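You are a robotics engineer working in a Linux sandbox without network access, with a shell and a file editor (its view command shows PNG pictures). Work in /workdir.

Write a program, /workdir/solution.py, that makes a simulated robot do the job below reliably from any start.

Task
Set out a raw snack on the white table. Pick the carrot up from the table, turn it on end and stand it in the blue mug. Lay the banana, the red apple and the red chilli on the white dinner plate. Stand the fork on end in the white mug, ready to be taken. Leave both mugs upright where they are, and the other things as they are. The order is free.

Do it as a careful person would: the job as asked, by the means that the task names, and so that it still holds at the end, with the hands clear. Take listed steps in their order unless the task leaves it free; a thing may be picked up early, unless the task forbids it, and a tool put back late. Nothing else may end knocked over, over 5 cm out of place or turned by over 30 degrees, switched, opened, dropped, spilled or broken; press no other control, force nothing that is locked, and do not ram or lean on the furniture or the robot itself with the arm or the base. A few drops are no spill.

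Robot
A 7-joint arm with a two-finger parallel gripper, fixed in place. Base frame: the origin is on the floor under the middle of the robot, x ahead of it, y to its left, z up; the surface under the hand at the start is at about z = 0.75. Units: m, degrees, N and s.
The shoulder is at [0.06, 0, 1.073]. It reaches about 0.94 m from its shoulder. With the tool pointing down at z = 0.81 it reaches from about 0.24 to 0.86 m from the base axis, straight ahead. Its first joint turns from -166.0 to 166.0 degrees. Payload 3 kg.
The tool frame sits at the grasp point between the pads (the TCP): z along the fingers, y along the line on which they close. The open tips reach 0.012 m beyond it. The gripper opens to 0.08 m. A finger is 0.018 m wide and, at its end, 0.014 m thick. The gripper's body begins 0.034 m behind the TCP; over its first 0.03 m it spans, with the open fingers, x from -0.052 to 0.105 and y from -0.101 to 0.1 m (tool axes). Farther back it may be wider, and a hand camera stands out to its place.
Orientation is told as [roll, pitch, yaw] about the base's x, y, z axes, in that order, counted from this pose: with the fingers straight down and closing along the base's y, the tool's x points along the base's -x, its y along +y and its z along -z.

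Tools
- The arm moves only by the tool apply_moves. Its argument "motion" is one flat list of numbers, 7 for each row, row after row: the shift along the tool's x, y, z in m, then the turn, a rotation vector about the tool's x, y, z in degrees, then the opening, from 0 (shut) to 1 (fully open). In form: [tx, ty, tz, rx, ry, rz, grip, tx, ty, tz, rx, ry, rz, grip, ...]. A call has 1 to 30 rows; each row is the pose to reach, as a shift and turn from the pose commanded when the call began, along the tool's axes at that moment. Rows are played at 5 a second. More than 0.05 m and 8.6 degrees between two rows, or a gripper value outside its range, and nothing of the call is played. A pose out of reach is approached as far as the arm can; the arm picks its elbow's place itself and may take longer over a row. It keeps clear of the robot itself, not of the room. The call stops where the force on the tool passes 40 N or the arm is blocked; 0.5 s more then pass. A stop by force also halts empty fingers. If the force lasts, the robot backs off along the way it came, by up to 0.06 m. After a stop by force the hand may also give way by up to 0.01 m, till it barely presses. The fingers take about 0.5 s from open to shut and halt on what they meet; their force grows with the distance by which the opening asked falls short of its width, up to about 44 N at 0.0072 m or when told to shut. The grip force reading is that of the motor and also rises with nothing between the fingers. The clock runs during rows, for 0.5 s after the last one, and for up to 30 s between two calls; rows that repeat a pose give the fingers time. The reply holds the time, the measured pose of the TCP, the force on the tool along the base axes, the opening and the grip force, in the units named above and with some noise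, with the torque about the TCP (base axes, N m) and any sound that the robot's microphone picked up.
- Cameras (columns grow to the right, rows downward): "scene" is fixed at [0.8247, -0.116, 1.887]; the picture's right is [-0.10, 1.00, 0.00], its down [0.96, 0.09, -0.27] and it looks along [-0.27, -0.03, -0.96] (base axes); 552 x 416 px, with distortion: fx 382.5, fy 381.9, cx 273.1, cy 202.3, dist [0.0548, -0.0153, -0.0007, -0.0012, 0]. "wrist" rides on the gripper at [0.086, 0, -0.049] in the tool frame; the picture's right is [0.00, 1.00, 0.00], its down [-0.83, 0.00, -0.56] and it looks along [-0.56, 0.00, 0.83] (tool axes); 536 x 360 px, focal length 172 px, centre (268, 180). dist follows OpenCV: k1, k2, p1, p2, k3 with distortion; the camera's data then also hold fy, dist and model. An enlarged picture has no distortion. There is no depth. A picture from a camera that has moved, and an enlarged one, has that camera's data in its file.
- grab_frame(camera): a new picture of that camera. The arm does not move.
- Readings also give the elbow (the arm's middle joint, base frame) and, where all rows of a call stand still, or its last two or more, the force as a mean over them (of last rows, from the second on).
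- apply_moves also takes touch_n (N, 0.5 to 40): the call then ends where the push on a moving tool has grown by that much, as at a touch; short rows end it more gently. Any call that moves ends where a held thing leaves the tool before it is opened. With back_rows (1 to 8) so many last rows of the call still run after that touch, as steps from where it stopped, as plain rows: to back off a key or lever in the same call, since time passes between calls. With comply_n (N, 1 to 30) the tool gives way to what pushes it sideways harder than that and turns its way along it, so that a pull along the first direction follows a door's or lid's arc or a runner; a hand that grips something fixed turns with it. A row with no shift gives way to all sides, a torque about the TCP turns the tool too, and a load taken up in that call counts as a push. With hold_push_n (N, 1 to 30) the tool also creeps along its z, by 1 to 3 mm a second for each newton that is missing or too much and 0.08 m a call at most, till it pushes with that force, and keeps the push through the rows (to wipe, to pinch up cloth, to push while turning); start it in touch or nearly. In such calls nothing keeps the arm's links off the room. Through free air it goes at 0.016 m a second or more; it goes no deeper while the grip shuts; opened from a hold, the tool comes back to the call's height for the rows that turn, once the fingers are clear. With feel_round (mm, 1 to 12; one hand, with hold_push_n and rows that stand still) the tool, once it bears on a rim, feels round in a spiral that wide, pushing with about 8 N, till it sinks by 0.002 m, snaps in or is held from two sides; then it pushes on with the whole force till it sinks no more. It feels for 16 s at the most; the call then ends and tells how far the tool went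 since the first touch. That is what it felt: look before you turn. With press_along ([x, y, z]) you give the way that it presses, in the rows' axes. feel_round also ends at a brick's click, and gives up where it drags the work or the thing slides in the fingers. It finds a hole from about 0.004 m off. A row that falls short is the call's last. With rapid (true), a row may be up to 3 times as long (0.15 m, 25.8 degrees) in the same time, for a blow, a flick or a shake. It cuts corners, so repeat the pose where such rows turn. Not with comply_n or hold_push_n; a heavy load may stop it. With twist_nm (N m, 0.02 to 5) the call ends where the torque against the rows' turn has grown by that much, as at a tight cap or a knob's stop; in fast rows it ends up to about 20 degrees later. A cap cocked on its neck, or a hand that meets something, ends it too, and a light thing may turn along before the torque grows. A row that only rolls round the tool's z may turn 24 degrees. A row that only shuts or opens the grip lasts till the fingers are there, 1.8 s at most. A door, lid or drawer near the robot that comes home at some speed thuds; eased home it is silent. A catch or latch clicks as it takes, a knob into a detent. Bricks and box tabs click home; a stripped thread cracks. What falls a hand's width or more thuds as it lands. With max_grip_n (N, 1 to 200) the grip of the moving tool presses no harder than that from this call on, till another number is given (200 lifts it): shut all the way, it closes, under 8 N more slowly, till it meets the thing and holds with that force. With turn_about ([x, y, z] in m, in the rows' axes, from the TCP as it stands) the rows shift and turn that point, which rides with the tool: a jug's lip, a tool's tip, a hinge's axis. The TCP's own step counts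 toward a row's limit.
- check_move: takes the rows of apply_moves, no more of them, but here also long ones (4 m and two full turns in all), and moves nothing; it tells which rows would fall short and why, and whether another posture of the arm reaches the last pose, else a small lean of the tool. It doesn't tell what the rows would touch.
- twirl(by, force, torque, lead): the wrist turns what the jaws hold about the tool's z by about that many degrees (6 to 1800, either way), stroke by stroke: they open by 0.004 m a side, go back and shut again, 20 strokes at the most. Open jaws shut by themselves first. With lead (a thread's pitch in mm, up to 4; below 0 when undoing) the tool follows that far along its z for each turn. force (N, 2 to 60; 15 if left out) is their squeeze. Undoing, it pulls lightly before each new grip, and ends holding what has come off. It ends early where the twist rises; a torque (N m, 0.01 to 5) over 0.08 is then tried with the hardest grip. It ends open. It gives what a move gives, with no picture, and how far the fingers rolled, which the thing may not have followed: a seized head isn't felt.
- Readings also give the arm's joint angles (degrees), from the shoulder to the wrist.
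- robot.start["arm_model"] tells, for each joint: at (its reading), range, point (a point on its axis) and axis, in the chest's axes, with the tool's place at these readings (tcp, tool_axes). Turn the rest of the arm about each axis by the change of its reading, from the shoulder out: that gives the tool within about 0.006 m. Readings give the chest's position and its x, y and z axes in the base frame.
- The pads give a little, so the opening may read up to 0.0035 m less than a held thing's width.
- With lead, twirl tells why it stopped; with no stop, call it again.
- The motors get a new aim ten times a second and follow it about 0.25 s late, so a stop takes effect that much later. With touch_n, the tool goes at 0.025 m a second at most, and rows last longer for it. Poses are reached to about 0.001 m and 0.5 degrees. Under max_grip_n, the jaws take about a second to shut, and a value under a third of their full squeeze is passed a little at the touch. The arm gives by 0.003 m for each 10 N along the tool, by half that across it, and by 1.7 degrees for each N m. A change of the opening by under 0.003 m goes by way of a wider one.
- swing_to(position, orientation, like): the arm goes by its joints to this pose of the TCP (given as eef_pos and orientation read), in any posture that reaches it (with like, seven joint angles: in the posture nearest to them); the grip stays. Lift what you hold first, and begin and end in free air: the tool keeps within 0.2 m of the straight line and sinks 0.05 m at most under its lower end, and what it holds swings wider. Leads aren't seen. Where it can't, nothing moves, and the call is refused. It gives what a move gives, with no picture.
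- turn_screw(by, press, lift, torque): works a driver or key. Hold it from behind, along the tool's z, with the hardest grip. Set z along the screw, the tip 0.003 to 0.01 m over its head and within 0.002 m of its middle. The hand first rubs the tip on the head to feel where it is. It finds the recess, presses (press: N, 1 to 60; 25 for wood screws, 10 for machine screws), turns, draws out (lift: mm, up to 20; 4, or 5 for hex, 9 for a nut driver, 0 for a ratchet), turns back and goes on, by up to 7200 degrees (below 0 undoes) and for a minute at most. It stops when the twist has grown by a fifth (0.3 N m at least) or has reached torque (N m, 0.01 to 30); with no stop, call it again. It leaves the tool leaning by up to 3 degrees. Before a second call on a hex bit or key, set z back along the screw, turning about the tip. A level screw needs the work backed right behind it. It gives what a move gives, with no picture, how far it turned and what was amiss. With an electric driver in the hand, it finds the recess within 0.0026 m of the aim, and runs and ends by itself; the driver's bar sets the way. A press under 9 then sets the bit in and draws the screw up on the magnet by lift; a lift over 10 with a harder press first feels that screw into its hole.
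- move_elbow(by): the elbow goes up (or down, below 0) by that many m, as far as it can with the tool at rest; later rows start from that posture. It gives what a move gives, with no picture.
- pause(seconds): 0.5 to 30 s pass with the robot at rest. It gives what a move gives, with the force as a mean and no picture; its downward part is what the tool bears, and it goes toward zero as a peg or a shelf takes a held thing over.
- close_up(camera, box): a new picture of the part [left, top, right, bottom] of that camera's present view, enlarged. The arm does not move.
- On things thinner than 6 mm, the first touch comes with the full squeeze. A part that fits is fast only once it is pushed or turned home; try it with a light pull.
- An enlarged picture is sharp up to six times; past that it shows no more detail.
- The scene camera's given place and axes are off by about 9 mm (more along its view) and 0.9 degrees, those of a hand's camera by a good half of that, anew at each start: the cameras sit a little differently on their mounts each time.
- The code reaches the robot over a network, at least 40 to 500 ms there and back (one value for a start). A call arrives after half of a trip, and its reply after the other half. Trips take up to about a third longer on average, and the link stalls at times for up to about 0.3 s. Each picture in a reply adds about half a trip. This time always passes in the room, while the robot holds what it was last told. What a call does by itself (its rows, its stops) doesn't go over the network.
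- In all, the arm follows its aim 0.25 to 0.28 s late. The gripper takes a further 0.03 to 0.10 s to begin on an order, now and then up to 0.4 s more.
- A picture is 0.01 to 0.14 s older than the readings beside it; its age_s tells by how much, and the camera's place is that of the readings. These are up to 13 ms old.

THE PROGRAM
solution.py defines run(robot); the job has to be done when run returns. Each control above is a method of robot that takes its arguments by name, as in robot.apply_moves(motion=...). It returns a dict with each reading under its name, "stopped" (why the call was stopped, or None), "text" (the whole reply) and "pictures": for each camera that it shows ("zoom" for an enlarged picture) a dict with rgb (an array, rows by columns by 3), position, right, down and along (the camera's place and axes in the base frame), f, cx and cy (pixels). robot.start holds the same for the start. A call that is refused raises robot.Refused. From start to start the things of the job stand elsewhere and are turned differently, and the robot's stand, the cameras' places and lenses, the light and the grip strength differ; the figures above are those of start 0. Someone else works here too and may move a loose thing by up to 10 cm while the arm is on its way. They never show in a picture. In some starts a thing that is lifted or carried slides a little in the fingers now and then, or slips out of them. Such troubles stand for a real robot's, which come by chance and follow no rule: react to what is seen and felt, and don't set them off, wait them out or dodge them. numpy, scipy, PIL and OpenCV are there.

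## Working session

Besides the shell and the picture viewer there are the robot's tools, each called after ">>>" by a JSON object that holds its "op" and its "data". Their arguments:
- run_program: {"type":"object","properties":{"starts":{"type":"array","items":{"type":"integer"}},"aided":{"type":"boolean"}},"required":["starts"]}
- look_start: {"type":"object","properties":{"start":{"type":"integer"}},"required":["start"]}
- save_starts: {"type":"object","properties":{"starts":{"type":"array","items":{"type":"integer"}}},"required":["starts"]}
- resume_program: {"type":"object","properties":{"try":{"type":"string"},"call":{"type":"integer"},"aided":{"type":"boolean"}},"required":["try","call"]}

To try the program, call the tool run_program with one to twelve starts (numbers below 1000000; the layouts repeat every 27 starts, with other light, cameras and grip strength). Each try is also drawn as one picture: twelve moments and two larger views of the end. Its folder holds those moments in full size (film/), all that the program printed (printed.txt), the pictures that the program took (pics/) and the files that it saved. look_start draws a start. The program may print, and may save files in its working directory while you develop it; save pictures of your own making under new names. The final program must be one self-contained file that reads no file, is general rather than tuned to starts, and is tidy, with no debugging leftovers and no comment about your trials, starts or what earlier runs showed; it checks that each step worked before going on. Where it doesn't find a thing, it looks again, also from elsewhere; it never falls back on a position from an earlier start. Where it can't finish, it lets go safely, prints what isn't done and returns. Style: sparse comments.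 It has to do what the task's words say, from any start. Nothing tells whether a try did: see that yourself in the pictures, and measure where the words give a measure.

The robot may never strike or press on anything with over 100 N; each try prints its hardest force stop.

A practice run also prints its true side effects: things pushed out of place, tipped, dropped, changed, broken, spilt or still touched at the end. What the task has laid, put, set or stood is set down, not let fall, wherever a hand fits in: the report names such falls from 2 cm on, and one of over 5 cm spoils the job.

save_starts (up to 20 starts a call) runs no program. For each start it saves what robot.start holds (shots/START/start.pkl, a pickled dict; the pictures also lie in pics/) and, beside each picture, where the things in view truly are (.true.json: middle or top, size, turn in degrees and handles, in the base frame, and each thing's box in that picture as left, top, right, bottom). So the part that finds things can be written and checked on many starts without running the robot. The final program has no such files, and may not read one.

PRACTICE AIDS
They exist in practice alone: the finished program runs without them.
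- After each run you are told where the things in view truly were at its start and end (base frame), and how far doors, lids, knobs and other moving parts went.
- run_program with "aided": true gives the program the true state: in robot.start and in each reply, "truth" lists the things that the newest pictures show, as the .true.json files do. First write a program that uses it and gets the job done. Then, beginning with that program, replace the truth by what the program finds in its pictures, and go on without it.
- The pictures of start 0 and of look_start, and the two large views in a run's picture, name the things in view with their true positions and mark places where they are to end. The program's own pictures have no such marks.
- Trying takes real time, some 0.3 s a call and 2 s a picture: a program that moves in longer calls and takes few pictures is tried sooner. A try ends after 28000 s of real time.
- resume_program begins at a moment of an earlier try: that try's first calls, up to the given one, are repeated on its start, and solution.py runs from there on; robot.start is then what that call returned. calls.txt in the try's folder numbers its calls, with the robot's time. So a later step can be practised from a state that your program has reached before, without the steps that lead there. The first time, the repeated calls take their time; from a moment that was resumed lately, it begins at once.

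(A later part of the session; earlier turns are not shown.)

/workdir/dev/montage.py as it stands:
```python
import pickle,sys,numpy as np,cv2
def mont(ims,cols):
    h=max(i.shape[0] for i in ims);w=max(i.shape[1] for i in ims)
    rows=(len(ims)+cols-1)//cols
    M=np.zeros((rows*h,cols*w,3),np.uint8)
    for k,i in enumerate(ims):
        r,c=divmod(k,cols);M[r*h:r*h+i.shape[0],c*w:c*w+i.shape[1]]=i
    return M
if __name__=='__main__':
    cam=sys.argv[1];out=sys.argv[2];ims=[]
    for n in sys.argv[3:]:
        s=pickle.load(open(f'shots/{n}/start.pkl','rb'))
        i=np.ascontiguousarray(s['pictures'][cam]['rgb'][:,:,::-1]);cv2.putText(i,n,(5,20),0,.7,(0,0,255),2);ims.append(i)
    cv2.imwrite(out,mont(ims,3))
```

```bash
cd /workdir; cat > dev/xlib.py <<'E'
import numpy as np, pickle, time, os
from scipy.spatial.transform import Rotation as Rot
R0=np.diag([-1.,1,-1])
def rot_of(o): return Rot.from_euler('xyz',o,degrees=True).as_matrix()@R0
def ori_of(R): return Rot.from_matrix(R@R0.T).as_euler('xyz',degrees=True)
class X:
    def __init__(s,robot): s.r=robot; s.last=robot.start; s.g=1.; s.log=[]
    def pose(s): return np.array(s.last['eef_pos']),rot_of(s.last['orientation'])
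    def go(s,p,o=None,g=None,step=.04,**kw):
        if g is not None: s.g=g
        p0,Ra=s.pose(); R=Ra if o is None else (rot_of(o) if np.ndim(o)==1 else o)
        d=Ra.T@(np.array(p)-p0); w=Rot.from_matrix(Ra.T@R).as_rotvec(degrees=True)
        n=int(max(np.linalg.norm(d)/step,np.linalg.norm(w)/8,1))+1
        rows=[[*(d*k/n),*(w*k/n),s.g] for k in range(1,n+1)]
        s.last=s.r.apply_moves(motion=[float(v) for r in rows for v in r],**kw)
        print('go',np.round(p,3),o if o is None or np.ndim(o)==1 else '',n,'->',s.last['time'],s.last['eef_pos'],s.last['orientation'],s.last['joint angles'],s.last['stopped'],list(s.last.get('pictures',{})))
        return s.last
    def shot(s,name,cam,box=None):
        r=s.r.grab_frame(camera=cam) if box is None else s.r.close_up(camera=cam,box=[int(b) for b in box])
        pic=list(r['pictures'].values())[0]
        s.log.append((name,pic,{k:v for k,v in s.last.items() if k!='pictures'},r.get('truth')))
        return pic
    def save(s): pickle.dump(s.log,open('log.pkl','wb'))
def proj(c,P):
    d=np.array(P)-c['position']; z=d@c['along']
    return np.array([c['cx']+c['f']*(d@c['right'])/z,c['cy']+c['f']*(d@c['down'])/z])
E
cat dev/xlib.py > solution.py; cat >> solution.py <<'E'
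def run(robot):
    x=X(robot); print(os.getcwd(), os.listdir('.'))
    sc=robot.start['pictures']['scene']
    def hand(name):
        p,R=x.pose(); u,v=proj(sc,p-R[:,2]*.08)
        x.shot(name,'scene',[u-92,v-69,u+92,v+69])
    r=x.go([.5,-.1,1.1],[0,0,0]); print(r['text']); print(r.keys())
    r=robot.check_move(motion=[0,0,.2,0,0,0,1, -.6,0,.2,0,0,0,1]); print(r)
    r=robot.check_move(motion=[0,0,.2,0,0,0,1, 0,0,.2,0,0,170,1,0,0,.2,0,0,250,1]); print(r)
    r=robot.check_move(motion=[0,0,.2,0,0,0,1]); print(r)
    r=robot.grab_frame(camera='wrist'); print(r['text'],r.keys())
    r=robot.close_up(camera='wrist',box=[100,100,300,300]); print(r['text'],r.keys(),{k:(v.shape if k=='rgb' else v) for k,v in r['pictures']['zoom'].items()})
    x.go([.65,-.1,1.15],[0,-40,0]); x.go([.7,-.1,1.15],[0,-80,0]); hand('h1')
    p,R=x.pose()
    for k in range(3):
        p,R=x.pose(); x.go(p,R@Rot.from_euler('z',-90 if k<1 else 90,degrees=True).as_matrix()); 
        if k!=1: hand('h%d'%(k+2))
    x.go([.7,-.1,1.15],[0,-80,0]); x.go([.6,-.1,1.1],[0,0,0])
    for i,(p,o) in enumerate([([.45,-.15,.95],[0,0,0]),([.55,-.3,.95],[0,0,0]),([.7,0,.95],[0,0,0]),([.7,0,1.0],[0,-20,60]),([.7,0,1.0],[0,-20,-60]),([.5,0.1,1.0],[0,30,0]),([.6,-.1,1.15],[0,30,0])]):
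        x.go(p,o); x.shot('w%d'%i,'wrist'); x.shot('z%d'%i,'wrist',[134,60,402,240])
    try:
        t=x.last['time']; r=robot.swing_to(position=[.5,0,1.1],orientation=[0,0,170]); print(r['text'],t)
    except robot.Refused as e: print('refused',e)
    x.save()
E
```

```text
(no output)
```

>>> {"op": "run_program", "data": {"starts": [0], "aided": true}}

```text
start 0: the program ran to its end; ended at 66 s after 38 calls; force stops 0; side effects: none; picture: runs/003_start0/film.png
truly, at the start (base frame, m): carrot middle [0.397, -0.149, 0.766], turned -167.0 degrees; mug middle [0.549, -0.046, 0.797], turned -164.0 degrees; banana middle [0.745, 0.042, 0.766]; dinner plate middle [0.45, 0.16, 0.762], turned 0.0 degrees; apple middle [0.639, -0.445, 0.783], turned 43.0 degrees; chilli middle [0.906, 0.099, 0.759], turned -60.0 degrees; fork middle [0.376, -0.214, 0.761], turned -4.0 degrees; mug middle [0.596, -0.279, 0.797], turned 163.0 degrees; potato middle [0.35, -0.599, 0.774], turned 0.0 degrees
truly, at the end (base frame, m): carrot middle [0.397, -0.149, 0.766], turned -167.0 degrees; mug middle [0.549, -0.046, 0.797], turned -164.0 degrees; banana middle [0.745, 0.042, 0.766]; dinner plate middle [0.45, 0.16, 0.762], turned 0.0 degrees; apple middle [0.639, -0.445, 0.783], turned 43.0 degrees; chilli middle [0.906, 0.099, 0.759], turned -60.0 degrees; fork middle [0.376, -0.214, 0.761], turned -4.0 degrees; mug middle [0.596, -0.279, 0.797], turned 163.0 degrees
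[8.276e-01, 1.000e-04, 5.614e-01]), 'along': array([ 0.5614, -0.001 , -0.8276]), 'f': 308.7, 'cx': 390.4, 'cy': 144.0, 'age_s': 0.109, 'rgb': (360, 536, 3)}
go [ 0.65 -0.1   1.15] [0, -40, 0] 6 -> 8.0 [0.6491, -0.1005, 1.1508] [0.0, -40.0, 0.2] [24.4, -10.7, -33.6, 132.3, 3.8, 17.3, -14.3] None []
go [ 0.7  -0.1   1.15] [0, -80, 0] 6 -> 12.4 [0.7011, -0.1001, 1.1493] [1.0, -80.1, -1.2] [86.4, -78.7, -82.7, 123.8, -148.4, 32.4, 74.8] None []
go [ 0.701 -0.1    1.149]  12 -> 16.5 [0.7005, -0.1, 1.1501] [-79.9, -0.1, 89.9] [84.7, -53.4, -86.9, 119.9, -157.2, 21.1, 15.7] None []
go [ 0.7  -0.1   1.15]  12 -> 20.8 [0.701, -0.0997, 1.1499] [0.8, -79.9, -0.9] [86.9, -84.3, -81.6, 124.7, -147.1, 35.1, 68.6] None []
go [ 0.701 -0.1    1.15 ]  12 -> 23.7 [0.7014, -0.1009, 1.1509] [78.7, -25.6, -85.0] [89.0, -98.6, -78.4, 126.4, -146.3, 42.0, 118.8] None []
go [ 0.7  -0.1   1.15] [0, -80, 0] 8 -> 27.0 [0.6998, -0.1003, 1.1495] [0.8, -80.1, -0.7] [85.4, -70.6, -84.2, 122.6, -150.1, 28.1, 83.5] None []
go [ 0.6 -0.1  1.1] [0, 0, 0] 11 -> 30.1 [0.5987, -0.0999, 1.1003] [-0.1, 0.1, -0.2] [87.4, -43.0, -80.1, 112.5, -43.1, 80.2, 20.1] None []
go [ 0.45 -0.15  0.95] [0, 0, 0] 6 -> 32.3 [0.4506, -0.1503, 0.9499] [0.1, -0.1, -0.1] [58.0, -52.9, -78.6, 146.1, -59.1, 65.5, 21.2] None []
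go [ 0.55 -0.3   0.95] [0, 0, 0] 5 -> 35.8 [0.5502, -0.2992, 0.9504] [0.2, 0.4, 0.5] [77.6, -54.4, -96.9, 115.7, -59.0, 70.5, 5.0] None []
go [0.7  0.   0.95] [0, 0, 0] 9 -> 40.9 [0.7018, -0.0022, 0.9498] [-0.4, -0.3, -0.2] [121.2, -55.4, -104.8, 101.2, -57.6, 71.5, 32.6] None []
go [0.7 0.  1. ] [0, -20, 60] 8 -> 45.8 [0.7004, 0.0014, 0.9995] [0.2, -20.1, 59.7] [108.3, -69.0, -90.8, 107.3, -60.5, 65.3, -28.2] None []
go [0.7 0.  1. ] [0, -20, -60] 15 -> 51.3 [0.6992, -0.0001, 0.9995] [0.3, -20.0, -60.1] [123.1, -38.9, -107.9, 107.6, -63.0, 66.8, 99.8] None []
go [0.5 0.1 1. ] [0, 30, 0] 10 -> 55.8 [0.5006, 0.0987, 1.002] [-0.3, 30.0, 0.1] [114.3, -53.6, -88.5, 116.5, -34.7, 97.0, 45.4] None []
go [ 0.6  -0.1   1.15] [0, 30, 0] 7 -> 59.7 [0.6001, -0.1001, 1.1491] [0.4, 29.9, 0.1] [119.7, -49.8, -93.9, 75.1, -40.1, 125.1, 19.5] None []
time: 65.7
eef_pos: [0.5001, 0.0003, 1.1003]
orientation: [0.0, 0.0, 170.0]
force: [0.5, -0.1, -0.2]
ft_torque: [0.04, 0.05, 0.01]
grip_width: 0.0798
grasp_force: 0.1
joint angles: [85.1, -63.7, -62.5, 130.6, -52.7, 91.5, -127.2]
elbow: [0.11, -0.2728, 1.2528]
chest position: [0.0, -0.0, 1.0728]
chest axes: [[1.0, 0.0, 0.0], [0.0, 1.0, 0.0], [0.0, 0.0, 1.0]] 59.7
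```

```bash
cd /workdir; ls runs/003_start0 runs/003_start0/*/ | head -70; head -c 4500 runs/003_start0/printed.txt; cat runs/003_start0/calls.txt | cut -c1-150 | head -20
python3 - <<'E'
import pickle,cv2,sys
sys.path.insert(0,'dev')
from montage import mont
import glob
L=pickle.load(open(glob.glob('runs/003_start0/**/log.pkl',recursive=True)[0],'rb'))
cv2.imwrite('view/a.png',mont([l[1]['rgb'][:,:,::-1] for l in L if l[0][0]=='h'],3))
cv2.imwrite('view/b.png',mont([l[1]['rgb'][:,:,::-1] for l in L if l[0] in('w0','z0','w2','z2','w5','z5','w6','z6','z1')],3))
E
```

```text
runs/003_start0:
calls.txt
film
film.png
log.pkl
pics
printed.txt
solution.py

runs/003_start0/film/:
00_0s.png
01_6s.png
02_13s.png
03_21s.png
04_27s.png
05_33s.png
06_41s.png
07_47s.png
08_52s.png
09_60s.png
10_66s.png
11_66s.png

runs/003_start0/pics/:
000_scene.json
000_scene.png
000_wrist.json
000_wrist.png
005_wrist.json
005_wrist.png
006_zoom.json
006_zoom.png
011_zoom.json
011_zoom.png
013_zoom.json
013_zoom.png
017_zoom.json
017_zoom.png
023_wrist.json
023_wrist.png
024_zoom.json
024_zoom.png
026_wrist.json
026_wrist.png
027_zoom.json
027_zoom.png
030_wrist.json
030_wrist.png
031_zoom.json
031_zoom.png
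033_wrist.json
033_wrist.png
035_zoom.json
035_zoom.png
037_wrist.json
037_wrist.png
039_zoom.json
039_zoom.png
041_wrist.json
041_wrist.png
042_zoom.json
042_zoom.png
045_wrist.json
045_wrist.png
046_zoom.json
046_zoom.png
/workdir/runs/003_start0 ['.link', 'solution.py', 'printed.txt', 'pics']
go [ 0.5 -0.1  1.1] [0, 0, 0] 9 -> 2.6 [0.5002, -0.0997, 1.1] [-0.1, 0.1, 0.0] [17.5, -20.3, -27.7, 133.3, -10.4, 65.3, -4.3] None []
time: 2.6
eef_pos: [0.5002, -0.0997, 1.1]
orientation: [-0.1, 0.1, 0.0]
force: [0.1, -0.4, 1.0]
ft_torque: [0.01, -0.01, 0.03]
grip_width: 0.0798
grasp_force: 0.0
joint angles: [17.5, -20.3, -27.7, 133.3, -10.4, 65.3, -4.3]
elbow: [0.0355, -0.0481, 1.3968]
joints allow a turn about the tool's z of: [130.0, -240.0]
chest position: [0.0, -0.0, 1.0728]
chest axes: [[1.0, 0.0, 0.0], [0.0, 1.0, 0.0], [0.0, 0.0, 1.0]]
dict_keys(['stopped', 'text', 'time', 'eef_pos', 'orientation', 'force', 'ft_torque', 'grip_width', 'grasp_force', 'joint angles', 'elbow', "joints allow a turn about the tool's z of", 'chest position', 'chest axes', 'truth', 'pictures'])
{'stopped': None, 'text': 'would fall short: row 2 (row 2: the arm is stretched; short by 0.24 m and 0.0 degrees; no clear posture reaches the last pose from here)', 'would fall short': 'row 2 (row 2: the arm is stretched; short by 0.24 m and 0.0 degrees; no clear posture reaches the last pose from here)', 'truth': [{'name': 'carrot', 'centre': [0.397, -0.149, 0.766], 'size': [0.167, 0.033, 0.032], 'yaw': -167.0, 'tilt': 0, 'foot_top_z': [0.75, 0.782]}, {'name': 'mug', 'centre': [0.549, -0.046, 0.797], 'size': [0.116, 0.078, 0.095], 'yaw': -164.0, 'tilt': 0, 'foot_top_z': [0.75, 0.845], 'handles': [[0.497, -0.061, 0.805]]}, {'name': 'banana', 'centre': [0.745, 0.042, 0.766], 'corners': [[0.806, 0.098, 0.768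], [0.646, 0.052, 0.766], [0.687, 0.022, 0.764], [0.807, 0.06, 0.763]], 'top_z': 0.785}, {'name': 'dinner plate', 'centre': [0.45, 0.16, 0.762], 'size': [0.27, 0.266, 0.025], 'yaw': 0.0, 'tilt': 0, 'foot_top_z': [0.75, 0.775]}, {'name': 'apple', 'centre': [0.639, -0.445, 0.783], 'size': [0.075, 0.075, 0.065], 'yaw': 43.0, 'tilt': 0, 'foot_top_z': [0.75, 0.815]}, {'name': 'chilli', 'centre': [0.906, 0.099, 0.759], 'size': [0.11, 0.037, 0.018], 'yaw': -60.0, 'tilt': 1, 'foot_top_z': [0.749, 0.769]}, {'name': 'fork', 'centre': [0.376, -0.214, 0.761], 'size': [0.195, 0.025, 0.022], 'yaw': -4.0, 'tilt': 0, 'foot_top_z': [0.75, 0.772], 'handles': [[0.349, -0.212, 0.757]]}, {'name': 'mug', 'centre': [0.596, -0.279, 0.797], 'size': [0.116, 0.078, 0.095], 'yaw': 163.0, 'tilt': 0, 'foot_top_z': [0.75, 0.845], 'handles': [[0.545, -0.263, 0.805]]}], 'pictures': {}}
{'stopped': None, 'text': 'would fall short: row 3 (row 3: joint 2, 7 at its end (1 is at the shoulder); short by 0.001 m and 67.0 degrees; another posture of the arm reaches the last pose)', 'would fall short': 'row 3 (row 3: joint 2, 7 at its end (1 is at the shoulder); short by 0.001 m and 67.0 degrees; another posture of the arm reaches the last pose)', 'truth': [{'name': 'carrot', 'centre': [0.397, -0.149, 0.766], 'size': [0.167, 0.033, 0.032], 'yaw': -167.0, 'tilt': 0, 'foot_top_z': [0.75, 0.782]}, {'name': 'mug', 'centre': [0.549, -0.046, 0.797], 'size': [0.116, 0.078, 0.095], 'yaw': -164.0, 'tilt': 0, 'foot_top_z': [0.75, 0.845], 'handles': [[0.497, -0.061, 0.805]]}, {'name': 'banana', 'centre': [0.745, 0.042, 0.766], 'corners': [[0.806, 0.098, 0.768], [0.646, 0.052, 0.766], [0.687, 0.022, 0.764], [0.807, 0.06, 0.763]], 'top_z': 0.785}, {'name': 'dinner plate', 'centre': [0.45, 0.16, 0.762], 'size': [0.27, 0.266,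 0.025], 'yaw': 0.0, 'tilt': 0, 'foot_top_z': [0.75, 0.775]}, {'name': 'apple', 'centre': [0.639, -0.445, 0.783], 'size': [0.075, 0.075, 0.065], 'yaw': 43.0, 'tilt': 0, 'foot_top_z': [0.75, 0.815]}, {'name': 'chilli', 'centre': [0.906, 0.099, 0.759], 'size': [0.11, 0.037, 0.018], 'yaw': -60.0, 'tilt': 1, 'foot_top_z': [0.749, 0.769]}, {'name': 'fork', 'centre': [0.376, -0.214, 0.761], 'size': [0.195, 0.025, 0.022], 'yaw': -4.0, 'tilt': 0, 'foot_top_z': [0.75, 0.772], 'handles': [[0.349, -0.212, 0.757]]}, {'name': 'mug', 'centre': [0.596, -0.279, 0.797], 'size': [0.116, 0.078, 0.095], 'yaw': 163.0, 'tilt': 0, 'foot_top_z': [0.75, 0.845], 'handles': [[0.545, -0.263, 0.805]]}], 'pictures': {}}
{'stopped': None, 'text': 'every row is in reach', 'every row is in reach': '', 'truth': [{'name': 'carrot', 'centre': [0.397, -0.149, 0.766], 'size': [0.167, 0.033, 0.032], 'yaw': -167.0, 'tilt': 0, 'foot_top_z': [0.75, 0.782]}, {'name': 'mug', 'centre': [0.549, -0.046, 0.797], 'size': [0.116, 0.078, 0.095], 'yaw': -164.0, 'tilt': 0, 'foot_top_z': [0.75, 0.845], 'handles': [[0.497, -0.061, 0.805]]}, {'name': 'banana',1 2.6 s apply_moves
2 3.1 s check_move
3 3.6 s check_move
4 4.2 s check_move
5 4.7 s grab_frame
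6 5.4 s close_up
7 8.0 s apply_moves
8 12.4 s apply_moves
9 12.8 s close_up
10 16.5 s apply_moves
11 17.0 s close_up
12 20.8 s apply_moves
13 23.7 s apply_moves
14 24.2 s close_up
15 27.0 s apply_moves
16 30.1 s apply_moves
17 32.3 s apply_moves
18 32.8 s grab_frame
19 33.5 s close_up
20 35.8 s apply_moves
```

View /workdir/view/a.png

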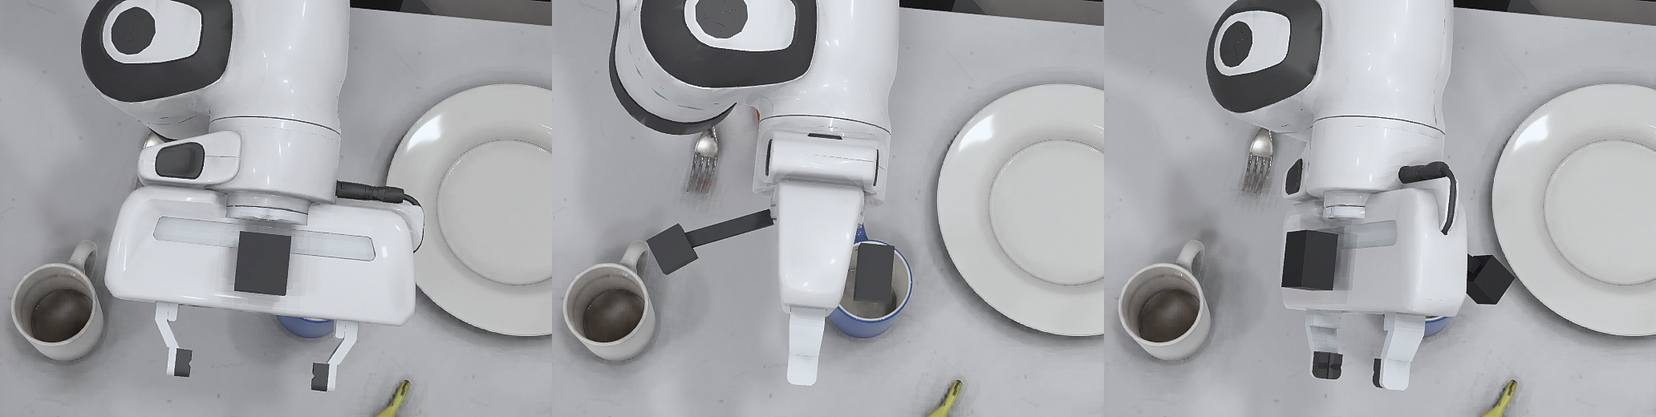

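View /workdir/view/b.png

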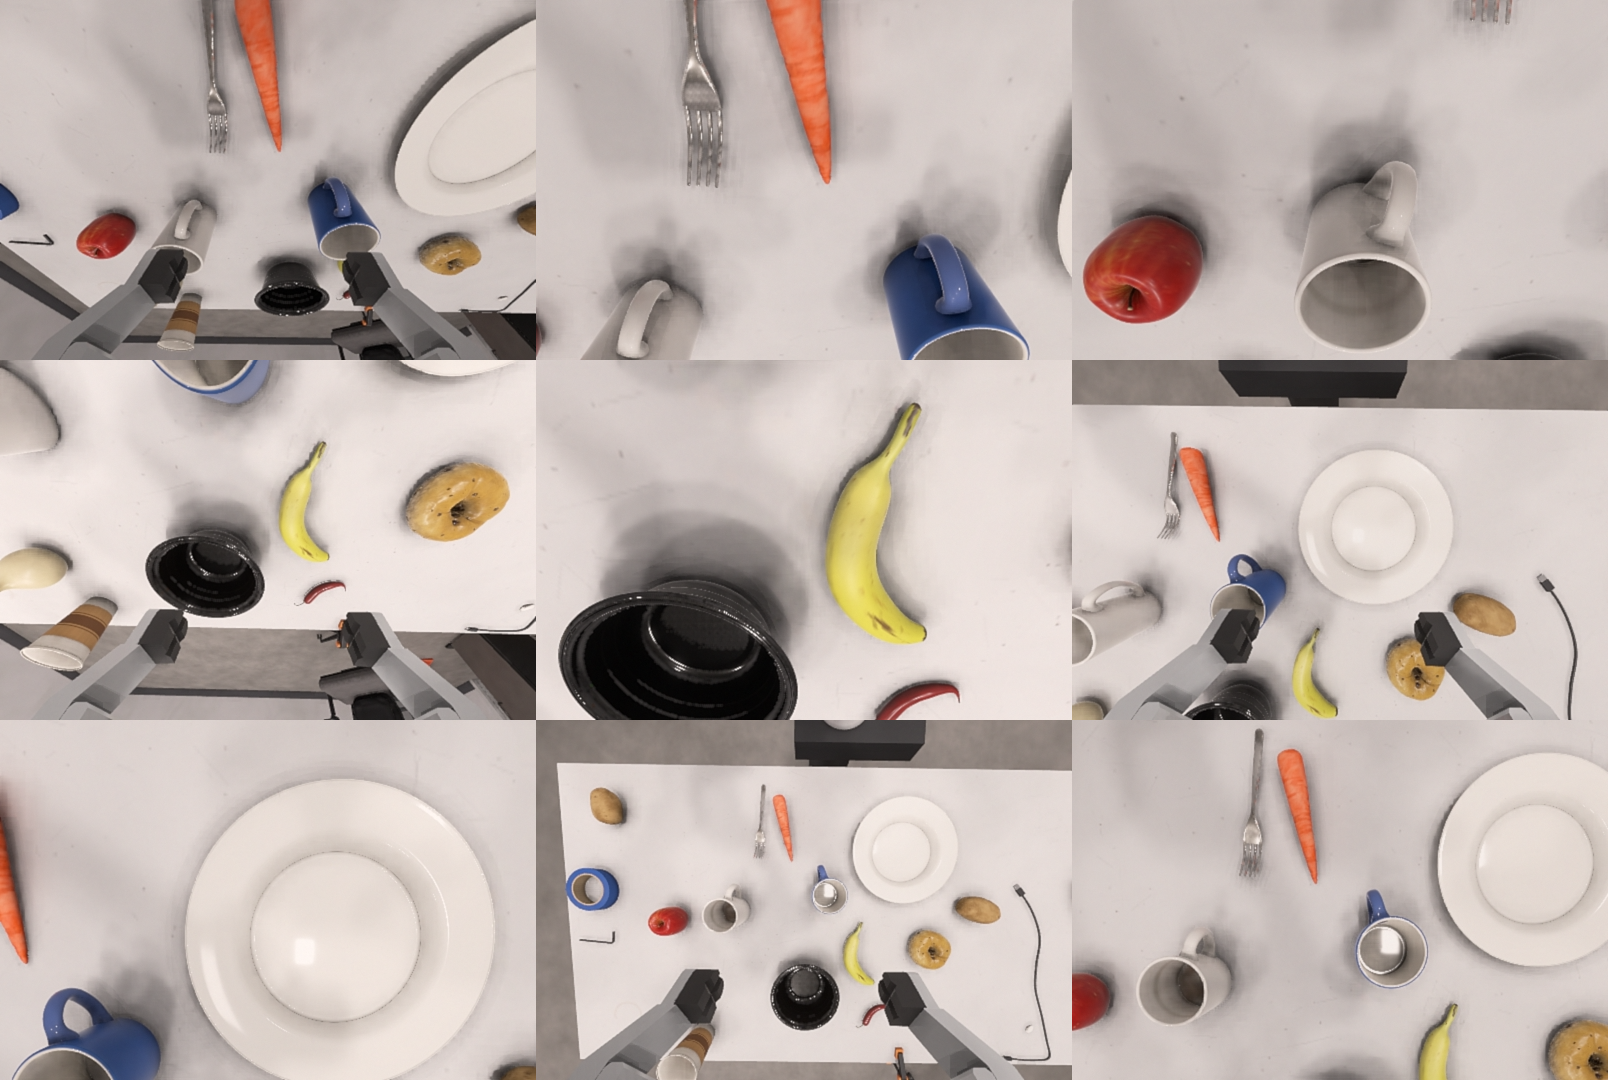

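```bash
cd /workdir; cat > dev/p1_kin.py <<'E'
import cv2
import numpy as np
from scipy import ndimage
from scipy.optimize import least_squares
from scipy.spatial.transform import Rotation

TABLE = 0.75
UP = np.array([0.0, 0.0, 1.0])
TOOL_DOWN = np.diag([-1.0, 1.0, -1.0])


# ---------------------------------------------------------------- geometry

def unit(v):
    return v / np.maximum(np.linalg.norm(v, axis=-1, keepdims=True), 1e-12)


def turn(axis, degrees):
    """Rotation matrices about one axis, one for each angle."""
    k = np.cross(np.eye(3), unit(np.asarray(axis, float)))
    a = np.radians(degrees)[..., None, None]
    return np.eye(3) + np.sin(a) * k + (1 - np.cos(a)) * (k @ k)


def apply(R, v):
    return (R @ v[..., None])[..., 0]


def heading(v):
    return np.degrees(np.arctan2(v[..., 1], v[..., 0]))


def wrap(degrees):
    return (degrees + 180) % 360 - 180


def at_height(xy, z):
    xy = np.asarray(xy, float)[..., :2]
    return np.concatenate([xy, np.broadcast_to(z, xy.shape[:-1])[..., None]], -1)


def combinations(*values):
    return [g.ravel() for g in np.meshgrid(*values, indexing="ij")]


class Kinematics:
    """Batched forward and inverse kinematics from the robot's own arm model."""

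    def __init__(self, start):
        model = start["arm_model"]
        chest, origin = np.array(start["chest axes"]).T, np.array(start["chest position"])
        self.zero = np.array(model["at"])
        self.low, self.high = np.array(model["range"]).T
        self.points = np.array(model["point"]) @ chest.T + origin
        self.axes = unit(np.array(model["axis"]) @ chest.T)
        self.tcp = chest @ model["tcp"] + origin
        self.tool = chest @ np.array(model["tool_axes"]).T
        self.shoulder = self.points[0]

    def forward(self, q):
        """Tool place, tool axes, and a point on each joint axis with its direction."""
        R, t = np.tile(np.eye(3), (len(q), 1, 1)), np.zeros((len(q), 3))
        points, axes = [], []
        for j, (point, axis) in enumerate(zip(self.points, self.axes)):
            points.append(R @ point + t)
            axes.append(R @ axis)
            R = R @ turn(axis, q[:, j] - self.zero[j])
            t = points[-1] - R @ point
        return R @ self.tcp + t, R @ self.tool, np.stack(points, 1), np.stack(axes, 1)

    def refine(self, p, R, q, steps=25, settle=0):
        """Damped least squares; the first `settle` steps also seek an easy, elbow-up posture."""
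        q = q.copy()
        middle, half = (self.high + self.low) / 2, (self.high - self.low) / 2
        for step in range(steps + 1):
            now, axes_now, points, axes = self.forward(q)
            twist = Rotation.from_matrix(R @ axes_now.transpose(0, 2, 1), assume_valid=True).as_rotvec()
            error = np.hstack([p - now, 0.2 * twist])
            if step == steps:
                return q, np.linalg.norm(error, axis=1) < 5e-4
            J = np.concatenate([np.cross(axes, now[:, None] - points), 0.2 * axes], 2)
            pull = np.zeros_like(q)
            if step < settle:
                pull = -0.5 * ((q - middle) / half) ** 9
                pull[:, 2] -= 0.3 * np.radians(q[:, 2])
            gram = J.transpose(0, 2, 1) @ J + np.eye(6) * (2e-3 if step < settle / 2 else 5e-5)
            rest = error - np.einsum("nji,nj->ni", J, pull)
            dq = np.degrees(pull + (J @ np.linalg.solve(gram, rest[..., None]))[..., 0])
            dq /= np.maximum(1, np.abs(dq).max(1, keepdims=True) / 25)
            q = np.clip(q + dq, self.low + 2, self.high - 2)

    def seeds(self, p, R, wrist):
        q = np.tile([0.0, 15, 0, 100, wrist, 65, 0], (len(p), 1))
        q[:, 0] = heading(p - 0.2 * R[:, :, 2] - self.shoulder)
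        _, axes_now, _, _ = self.forward(q)
        rel = axes_now.transpose(0, 2, 1) @ R
        roll = np.degrees(np.arctan2(rel[:, 1, 0] - rel[:, 0, 1], rel[:, 0, 0] + rel[:, 1, 1]))
        middle = (self.high[6] + self.low[6]) / 2
        q[:, 6] = middle + wrap(roll - middle)
        return q

    def strain(self, q):
        """Grows near joint limits, at full stretch, and with the elbow or wrist swung far."""
        margin = np.minimum(q - self.low, self.high - q)
        return (np.sum(np.clip(1 - margin / 20, 0, 1) ** 2, 1) * 3 + np.clip((50 - q[:, 3]) / 20, 0, 2) ** 2
                + (q[:, 2] / 70) ** 2 + (q[:, 4] / 140) ** 2 + np.clip((q[:, 5] - 135) / 15, 0, 9) ** 2
                + np.clip((-q[:, 1] - 45) / 20, 0, 9) ** 2)

    def inverse(self, p, R, wrists=(0,)):
        """The easiest posture for each pose, and its strain (infinite where there is none)."""
        best, cost = np.zeros((len(p), 7)), np.full(len(p), np.inf)
        for wrist in wrists:
            q, ok = self.refine(p, R, self.seeds(p, R, wrist), steps=32, settle=20)
            strain = np.where(ok, self.strain(q), np.inf)
            best[strain < cost] = q[strain < cost]
            cost = np.minimum(cost, strain)
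        return best, cost
E
cat > dev/t_kin.py <<'E'
exec(open('dev/p1_kin.py').read().replace(", assume_valid=True",""))
import pickle,time
s=pickle.load(open('shots/0/start.pkl','rb')); K=Kinematics(s)
L=pickle.load(open('runs/003_start0/log.pkl','rb'))
for n,pic,r,t in L[::2]:
    p,R,_,_=K.forward(np.array([r['joint angles']]))
    Rm=Rotation.from_euler('xyz',r['orientation'],degrees=True).as_matrix()@TOOL_DOWN
    print(n,np.round((p[0]-r['eef_pos'])*1000,1),np.degrees(Rotation.from_matrix(R[0]@Rm.T).magnitude()).round(2), (Rm.T@(pic['position']-r['eef_pos'])).round(4), (Rm.T@pic['along']).round(4))
p,R,pts,ax=K.forward(np.zeros((1,7))); print(p.round(4),R.round(3),pts.round(4),ax.round(3))
for tilt in (0,10,20,25,30,35,40,45):
    x=np.arange(.2,1,.002);P=at_height(np.c_[x,x*0],.765);R=np.tile(turn([0,1,0],-tilt)@turn(UP,180.)@TOOL_DOWN,(len(x),1,1))
    t=time.time();q,c=K.inverse(P,R);ok=np.isfinite(c);print(tilt,x[ok].min(),x[ok].max(),ok.sum(),q[ok][-1].round(),q[ok][-5].round(),round(time.time()-t,2))
E
python3 dev/t_kin.py; python3 -c "
from scipy.spatial.transform import Rotation as R; import numpy as np,time
M=R.random(2000).as_matrix(); t=time.time(); R.from_matrix(M).as_rotvec(); print(time.time()-t)"
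```

```text
h1 [0.3 0.1 0.2] 0.06 [-0.748  -0.0132 -0.005 ] [ 0.9944 -0.0304 -0.1017]
h4 [-0.3 -0.3 -0. ] 0.08 [-0.3413  0.6639 -0.0087] [ 0.4133 -0.9055 -0.0969]
z0 [ 0.2  0.2 -0.2] 0.02 [ 0.0852 -0.0003 -0.0492] [-0.559  -0.0018  0.8292]
z1 [-0.  -0.4 -0.3] 0.09 [ 0.086   0.0003 -0.0483] [-0.564  -0.0061  0.8258]
z2 [-0.2 -0.  -0.8] 0.05 [ 0.086  -0.0005 -0.0484] [-0.5621 -0.0011  0.8271]
z3 [-0.   0.2 -0.2] 0.07 [ 0.0861 -0.0003 -0.0487] [-0.5607  0.0009  0.828 ]
z4 [-0.1 -0.7 -0.5] 0.1 [ 0.0859 -0.0003 -0.0485] [-0.5625  0.0022  0.8268]
z5 [ 0.3 -0.2 -0.1] 0.09 [ 0.0854 -0.0004 -0.0491] [-0.5592 -0.0024  0.8291]
z6 [-0.1  0.2 -0.2] 0.05 [ 0.0852  0.0006 -0.0485] [-0.56   -0.0057  0.8285]
[[-0.028   0.      1.9799]] [[[ 1.  0. -0.]
  [-0.  1.  0.]
  [ 0. -0.  1.]]] [[[ 6.0000e-02  0.0000e+00  1.0728e+00]
  [ 6.0000e-02  0.0000e+00  1.0728e+00]
  [ 6.0000e-02 -0.0000e+00  1.3888e+00]
  [ 1.4250e-01 -1.0000e-04  1.3888e+00]
  [ 5.9900e-02 -0.0000e+00  1.7729e+00]
  [ 5.9900e-02 -0.0000e+00  1.7729e+00]
  [-2.8000e-02 -0.0000e+00  1.8799e+00]]] [[[ 0.  0.  1.]
  [ 0.  1.  0.]
  [-0.  0.  1.]
  [ 0.  1. -0.]
  [-0.  0.  1.]
  [ 0.  1. -0.]
  [-0.  0.  1.]]]
0 0.24200000000000005 0.8600000000000005 262 [  -1.   82.    3.   30.   -4.   68. -179.] [  -2.   74.    5.   44.   -5.   62. -178.] 0.32
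10 0.37200000000000016 0.8920000000000006 261 [  -1.   84.    3.   28.   -4.   58. -179.] [  -2.   76.    5.   44.   -6.   51. -178.] 0.32
20 0.4340000000000002 0.9180000000000006 243 [  -1.   85.    4.   31.   -5.   45. -179.] [  -3.   78.    5.   44.   -7.   38. -177.] 0.32
25 0.5000000000000002 0.9280000000000006 215 [  -2.   85.    4.   33.   -6.   37. -178.] [  -3.   78.    6.   45.   -8.   32. -177.] 0.33
30 0.5640000000000003 0.9380000000000006 188 [  -1.   88.    4.   29.   -6.   33. -178.] [  -3.   80.    6.   44.   -9.   26. -176.] 0.33
35 0.6280000000000003 0.9440000000000006 159 [  -2.   87.    5.   33.   -7.   25. -177.] [  -3.   81.    6.   44.  -11.   20. -175.] 0.34
40 0.6880000000000004 0.9500000000000006 132 [  -1.   92.    4.   27.   -6.   21. -178.] [  -3.   83.    6.   43.  -13.   14. -174.] 0.33
45 0.7440000000000004 0.9520000000000006 105 [  -2.   92.    5.   30.   -9.   13. -176.] [  -4.   85.    6.   43.  -16.    7. -171.] 0.32
0.003178834915161133
```

```bash
cd /workdir; sed -i 's/, assume_valid=True//' dev/p1_kin.py; cat > dev/x2.py <<'E'
import pickle,time
MOUNT=np.array([0.086,0,-0.049]); SIGHT=np.array([-np.sin(np.radians(23)),0,np.cos(np.radians(23))]); BOX=[89,0,447,240]
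class Arm:
    def __init__(s,robot):
        s.robot=robot; s.kin=Kinematics(robot.start); s.grip=1.; s.note(robot.start); s.log=[]
    def note(s,r):
        if 'eef_pos' in r:
            s.p=np.array(r['eef_pos']); s.R=Rotation.from_euler('xyz',r['orientation'],degrees=True).as_matrix()@TOOL_DOWN; s.q=np.array(r['joint angles']); s.t=r['time']
        return r
    def go(s,p,R,step=.04,**kw):
        d=s.R.T@(p-s.p); w=Rotation.from_matrix(s.R.T@R).as_rotvec(degrees=True)
        n=int(max(np.linalg.norm(d)/step,np.linalg.norm(w)/8))+1
        rows=[[*(d*k/n),*(w*k/n),s.grip] for k in list(range(1,n+1))+[n,n]]
        r=s.note(s.robot.apply_moves(motion=[float(v) for r in rows for v in r],**kw))
        print('go',s.t,n,((s.p-p)*1000).round(1),np.degrees(Rotation.from_matrix(s.R@R.T).magnitude()).round(2),r['stopped'],s.q)
    def swing(s,p,R,q):
        o=Rotation.from_matrix(R@TOOL_DOWN).as_euler('xyz',degrees=True); t=s.t; dq=np.abs(q-s.q).max()
        try: r=s.note(s.robot.swing_to(position=p.tolist(),orientation=o.tolist(),like=q.tolist()))
        except s.robot.Refused as e: print('refused',e); return
        print('swing',round(s.t-t,1),round(dq),((s.p-p)*1000).round(1),np.degrees(Rotation.from_matrix(s.R@R.T).magnitude()).round(2),r['stopped'],(s.q-q).round(1),q.round())
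    def shot(s,name,cam,box=None):
        r=s.robot.grab_frame(camera=cam) if box is None else s.robot.close_up(camera=cam,box=box)
        s.note(r); s.log.append((name,list(r['pictures'].values())[0],dict(p=s.p,R=s.R,q=s.q,keys=list(r)),r.get('truth')))
    def station(s,xy,offs,height=.36):
        yaw,lean=combinations(np.arange(0,360,30.),[0,12.,24.])
        out=unit(at_height(xy-s.kin.shoulder[:2],0))
        R=turn(np.cross(out,UP),lean)@turn(UP,yaw)@TOOL_DOWN@turn([0,1,0],23.)
        sight=R@SIGHT
        cam=at_height(xy,TABLE)+sight*(height/sight[:,2:])
        cost=lean/10; qs=[]
        for o in offs:
            q,c=s.kin.inverse(cam+o-R@MOUNT,R); cost=cost+c/len(offs); qs.append(q)
        cost+=np.abs(qs[0]-s.q).max(1)/100+np.abs(np.diff(qs,axis=0)).max((0,2))/50
        k=np.argmin(cost); print('station',xy.round(2),yaw[k],lean[k],cost[k].round(2))
        return cam[k],R[k],qs[0][k]
def run(robot):
    a=Arm(robot); T=robot.start['truth']; T={t['name']+str(i):np.array(t['centre'][:2]) for i,t in enumerate(T) if t['name'] in ('carrot','mug','banana','dinner plate','apple','chilli','fork')}
    print(T)
    mid=np.mean(list(T.values()),0); mid*=min(1,.6/np.linalg.norm(mid))
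    out=unit(at_height(mid,0)); side=np.cross(UP,out)
    R=turn(UP,heading(out)+90)@TOOL_DOWN@turn([0,1,0],34.)
    for i,(dy,dt,o) in enumerate([(0,0,(0,0,0)),(-60,0,(.06,.05,0)),(-60,-30,(-.06,.05,0.04)),(60,-30,(0.05,-.07,0)),(60,0,(-.05,-.05,.04))]):
        Ri=turn(UP,float(dy))@R@turn([0,1,0],float(dt)); p=at_height(mid,TABLE+.38)+o-Ri@MOUNT
        q,c=a.kin.inverse(p[None],Ri[None]); a.swing(p,Ri,q[0]); a.shot('cal%d'%i,'wrist')
        if i==0: a.shot('fingers','wrist',[134,180,402,360])
    offs=[np.array([.06*np.cos(t),.06*np.sin(t),0]) for t in np.radians([90,210,330])]
    for name,xy in T.items():
        cam,R,q=a.station(xy,offs)
        for i,o in enumerate(offs):
            if i==0: a.swing(cam+o-R@MOUNT,R,q)
            else: a.go(cam+o-R@MOUNT,R)
            a.shot(name+'_%d'%i,'wrist',BOX)
    az=heading(mid); az=az-80*np.sign(az)
    p=at_height(turn(UP,az)@[.4,0,0],1.15); R=turn(UP,az)@TOOL_DOWN
    q,c=a.kin.inverse(p[None],R[None]); a.swing(p,R,q[0])
    a.shot('scene','scene')
    for i,(u,v) in enumerate([(0,0),(276,0),(0,208),(276,208)]): a.shot('tile%d'%i,'scene',[u,v,u+276,v+208])
    pickle.dump(a.log,open('log.pkl','wb'))
E
cat dev/p1_kin.py dev/x2.py > solution.py
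```

```text
(no output)
```

>>> {"op": "run_program", "data": {"starts": [0,5], "aided": true}}

```text
start 0: the program ran to its end; ended at 102 s after 65 calls; force stops 0; side effects: none; picture: runs/004_start0/film.png
truly, at the start (base frame, m): carrot middle [0.397, -0.149, 0.766], turned -167.0 degrees; mug middle [0.549, -0.046, 0.797], turned -164.0 degrees; banana middle [0.745, 0.042, 0.766]; dinner plate middle [0.45, 0.16, 0.762], turned 0.0 degrees; apple middle [0.639, -0.445, 0.783], turned 43.0 degrees; chilli middle [0.906, 0.099, 0.759], turned -60.0 degrees; fork middle [0.376, -0.214, 0.761], turned -4.0 degrees; mug middle [0.596, -0.279, 0.797], turned 163.0 degrees; potato middle [0.35, -0.599, 0.774], turned 0.0 degrees
truly, at the end (base frame, m): carrot middle [0.397, -0.149, 0.766], turned -167.0 degrees; mug middle [0.549, -0.046, 0.797], turned -164.0 degrees; banana middle [0.745, 0.042, 0.766]; dinner plate middle [0.45, 0.16, 0.762], turned 0.0 degrees; apple middle [0.639, -0.445, 0.783], turned 43.0 degrees; chilli middle [0.906, 0.099, 0.759], turned -60.0 degrees; fork middle [0.376, -0.214, 0.761], turned -4.0 degrees; mug middle [0.596, -0.279, 0.797], turned 163.0 degrees
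truly, parts that move: clamp release lever turns from 0 (shut) to 20 (open) degrees: -0 at the start, -0 to -0 on the way, -0 at the end; clamp jaw slides from -27 (shut) to 30 (open) mm: -0.8 at the start, -0.8 to -0.8 on the way, -0.8 at the end
7.]
go 25.3 3 [-1.4 -0.1 -1.1] 0.28 None [ -3.8 -30.8  -7.5 154.6 -27.5  67.  -56.6]
go 28.2 3 [ 1.  -0.3  0.5] 0.28 None [ -1.9 -11.3  -6.9 136.9 -24.8  65.4 -55.9]
station [ 0.55 -0.05] 90.0 0.0 0.6
swing 2.7 18 [ 0.4  1.6 -0.1] 0.45 None [-5.4  0.2  5.7 -0.  -0.2 -0.1  0.2] [ 16.  -3.  -0. 128. -25.  64. -61.]
go 33.7 3 [-0.7 -0.6 -1.1] 0.15 None [ 11.2 -14.6  -5.4 141.6 -28.5  58.9 -67.8]
go 36.4 3 [-0.1 -0.8 -0.2] 0.23 None [ 10.7   2.6  -6.2 122.3 -26.2  59.7 -71.1]
station [0.74 0.04] 120.0 0.0 0.79
swing 3.1 25 [-0.1  0.1 -0.2] 0.28 None [-1.8  0.2  2.2 -0.2 -1.1  0.5  0.7] [ 19.  21.  -0.  98. -26.  59. -88.]
go 42.2 3 [-0.9 -0.7 -0.5] 0.22 None [ 11.2   8.9  -0.5 116.1 -28.2  50.5 -92.1]
go 44.9 3 [ 0.2 -0.3 -1.4] 0.22 None [  9.9  26.5  -0.4  90.8 -25.5  56.9 -97.5]
station [0.45 0.16] 120.0 0.0 0.86
swing 3.7 46 [-0.3  0.3  0.1] 0.17 None [-2.5 -0.1  2.4  0.2  0.4 -0.2 -0.4] [ 45. -10.  -0. 137. -25.  62. -62.]
go 51.3 3 [-0.8 -0.5  0.4] 0.15 None [ 42.2 -28.9  -1.6 153.9 -26.5  62.3 -65.3]
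go 54.1 3 [ 1.4  0.2 -0.2] 0.17 None [ 37.7 -12.9  -6.3 140.  -29.4  57.3 -71.3]
station [ 0.64 -0.44] 120.0 0.0 1.11
swing 4.2 67 [-0.3 -0.4 -0.3] 0.24 None [ 0.4  0.1 -0.5  0.1  0.5 -0.1 -0.2] [ -30.   10.   -0.  118.  -21.   34. -134.]
go 61.0 3 [ 0.9 -0.3  0.1] 0.0 None [ -36.7   11.6   -3.1  116.7  -14.2   30.8 -148.7]
go 63.8 3 [-0.4  1.3  0.6] 0.35 None [ -32.2   25.1   -1.7   96.3  -15.3   38.7 -143.4]
station [0.91 0.1 ] 180.0 0.0 1.18
swing 4.3 43 [-0.2 -2.3  0. ] 0.21 None [-1.5 -0.1  1.9  0.  -1.3  0.2  0.7] [  11.   38.    2.   77.   -8.   43. -163.]
go 71.5 3 [-0.   1.7  0.4] 0.22 None [   1.1   25.     5.2   97.6   -7.5   34.7 -169.5]
go 74.4 3 [-0.1  0.2 -0.8] 0.2 None [   1.6   47.4    5.7   60.6   -7.8   49.3 -171.7]
station [ 0.38 -0.21] 60.0 0.0 1.57
swing 4.9 117 [-0.   0.1 -0.1] 0.22 None [-0.9 -0.1  1.   0.1  0.3 -0.2 -0.4] [ -6. -25.  -0. 150. -23.  66. -55.]
go 82.0 3 [ 0.7  0.6 -0.9] 0.28 None [-14.4 -30.8  -8.1 155.3 -30.6  62.9 -65.1]
go 84.8 3 [-0.5  0.   0.5] 0.26 None [-11.4 -12.7  -6.3 139.  -27.2  61.6 -62.9]
station [ 0.6  -0.28] 90.0 0.0 0.67
swing 3.0 21 [ 0.1  0.6 -0.1] 0.19 None [ 3.7  0.  -3.8 -0.   0.3 -0.1 -0.3] [-11.   3.  -0. 123. -29.  53. -84.]
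go 90.5 3 [-0.3 -0.6 -0.7] 0.14 None [-12.8  -1.3  -9.7 129.3 -29.9  46.8 -92.9]
go 93.2 3 [0.7 0.1 0.1] 0.27 None [-14.4  14.6  -4.1 108.2 -26.6  52.8 -92.6]
swing 4.7 101 [-0.2  0.3  0.3] 0.24 None [-0.6  0.1  0.6 -0.1  0.1  0.1 -0.2] [ 78. -32.   0. 138.   0.  74.   8.]

start 5: the program ran to its end; ended at 88 s after 65 calls; force stops 0; side effects: none; picture: runs/004_start5/film.png
truly, at the start (base frame, m): carrot middle [0.467, 0.053, 0.766], turned -175.0 degrees; mug middle [0.588, 0.174, 0.797], turned 33.0 degrees; banana middle [0.695, 0.292, 0.766]; dinner plate middle [0.3, 0.408, 0.762], turned 15.0 degrees; apple middle [0.622, 0.0, 0.783], turned 22.0 degrees; chilli middle [0.802, 0.443, 0.759], turned 78.0 degrees; fork middle [0.298, -0.215, 0.761], turned -2.0 degrees; mug middle [0.506, -0.131, 0.797], turned -53.0 degrees
truly, at the end (base frame, m): carrot middle [0.467, 0.053, 0.766], turned -175.0 degrees; mug middle [0.588, 0.174, 0.797], turned 33.0 degrees; banana middle [0.695, 0.292, 0.766]; dinner plate middle [0.3, 0.408, 0.762], turned 15.0 degrees; apple middle [0.622, 0.0, 0.783], turned 22.0 degrees; chilli middle [0.802, 0.443, 0.759], turned 78.0 degrees; fork middle [0.298, -0.215, 0.761], turned -2.0 degrees; mug middle [0.506, -0.131, 0.797], turned -53.0 degrees; potato middle [0.3, -0.349, 0.774], turned 0.0 degrees
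truly, parts that move: clamp jaw slides from -27 (shut) to 30 (open) mm: -0.8 at the start, -0.8 to -0.8 on the way, -0.8 at the end; clamp release lever turns from 0 (shut) to 20 (open) degrees: -0 at the start, -0 to -0 on the way, -0 at the end
 -9.  -0. 134. -21.  68. -49.]
go 22.6 3 [-0.2  2.5 -0.8] 0.45 None [ 25.7 -24.   -2.5 149.1 -23.9  66.8 -54.5]
go 25.0 3 [ 0.4 -4.1 -0.4] 0.21 None [ 22.8  -7.4  -5.4 133.2 -25.6  63.7 -59. ]
station [0.59 0.17] 120.0 0.0 0.6
swing 2.5 18 [0.1 0.3 0.2] 0.1 None [-4.7  0.1  5.  -0.2 -0.9  0.4  0.6] [ 36.   8.  -0. 115. -26.  62. -71.]
go 29.9 3 [ 0.9  0.4 -0.3] 0.15 None [ 28.1  -6.8   2.4 133.8 -27.7  56.4 -73.2]
go 32.2 3 [-1.1 -1.5 -0.6] 0.14 None [ 25.1   7.6   0.2 116.6 -27.8  57.1 -79. ]
station [0.7  0.29] 150.0 0.0 0.71
swing 2.7 22 [ 0.3  0.1 -0.3] 0.28 None [-2.5  0.3  2.9 -0.4 -1.4  0.8  0.6] [ 38.  24.  -0.  95. -26.  55. -99.]
go 37.3 3 [-2.6 -0.4 -0.4] 0.21 None [ 31.4   7.5   1.6 118.5 -28.7  46.7 -98.4]
go 39.7 3 [ 0.4 -1.1 -1. ] 0.21 None [  29.8   22.6   -1.9   97.8  -24.6   49.7 -107.3]
station [0.3  0.41] 180.0 0.0 0.85
swing 3.2 45 [-0.7  0.   0.3] 0.21 None [-2.6 -0.1  2.6 -0.1  0.5  0.  -0.4] [ 75.  -7.  -0. 136. -30.  49. -86.]
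go 45.3 3 [-0.1  0.4 -0.5] 0.48 None [ 73.8 -25.1   5.  152.8 -27.   50.5 -84.2]
go 47.7 3 [0.4 1.3 0.2] 0.3 None [ 66.9 -18.8  -3.  148.  -31.2  44.8 -95. ]
station [0.62 0.  ] 120.0 0.0 0.93
swing 3.5 49 [ 0.5 -0.8 -0.6] 0.22 None [ 5.8  0.2 -5.9 -0.2  0.1  0.1 -0.2] [ 18.   0.  -0. 127. -29.  52. -85.]
go 53.6 3 [-1.3  2.   1.3] 0.32 None [ 12.9 -12.3  -4.7 141.1 -31.3  46.4 -90.9]
go 56.0 3 [ 0.2 -1.6  0.2] 0.51 None [ 12.    5.   -5.6 121.5 -28.5  47.8 -94.7]
station [0.8  0.44] 210.0 0.0 1.45
swing 3.7 78 [-0.3  0.3  0.6] 0.1 None [-1.4  0.1  2.2 -0.1 -2.   0.2  0.8] [  32.   46.    4.   63.   -6.   48. -173.]
go 62.1 3 [-0.3  0.4  0.3] 0.15 None [  24.    26.2    8.    95.9   -6.4   35.2 -175. ]
go 64.5 3 [ 1.5  0.4 -1.8] 0.1 None [  21.7   46.4    8.6   62.9   -6.4   48.1 -180.2]
station [ 0.3  -0.22] 30.0 0.0 1.8
swing 5.2 143 [-0.5 -0.2 -0.5] 0.1 None [-0.5 -0.   0.4  0.   0.1  0.  -0.1] [-14. -29.  -0. 152. -17.  74. -37.]
go 72.1 3 [-0.1 -2.  -0.5] 0.0 None [-22.  -32.   -9.1 154.7 -25.9  71.4 -47.7]
go 74.5 3 [ 0.2  3.4 -1. ] 0.0 None [-17.7 -14.5  -5.9 139.6 -21.   70.5 -43.4]
station [ 0.51 -0.13] 60.0 0.0 0.66
swing 2.5 22 [ 0.3  1.  -0.1] 0.29 None [-7.8  0.   7.9 -0.   0.1  0.1 -0.4] [  5.  -2.  -0. 126. -20.  71. -46.]
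go 79.4 3 [-0.2 -1.9  0.6] 0.32 None [ -8.3 -10.8   1.4 136.5 -22.7  65.7 -55.2]
go 81.8 3 [-1.5  1.7  0. ] 0.21 None [ -7.2   5.9   2.3 116.7 -22.6  69.1 -54.4]
swing 3.5 68 [-0.8 -0.2  0.1] 0.31 None [ 2.5  0.  -2.2  0.  -1.   0.1  0.8] [-75. -32.  -0. 138.  -0.  74.  -8.]
```

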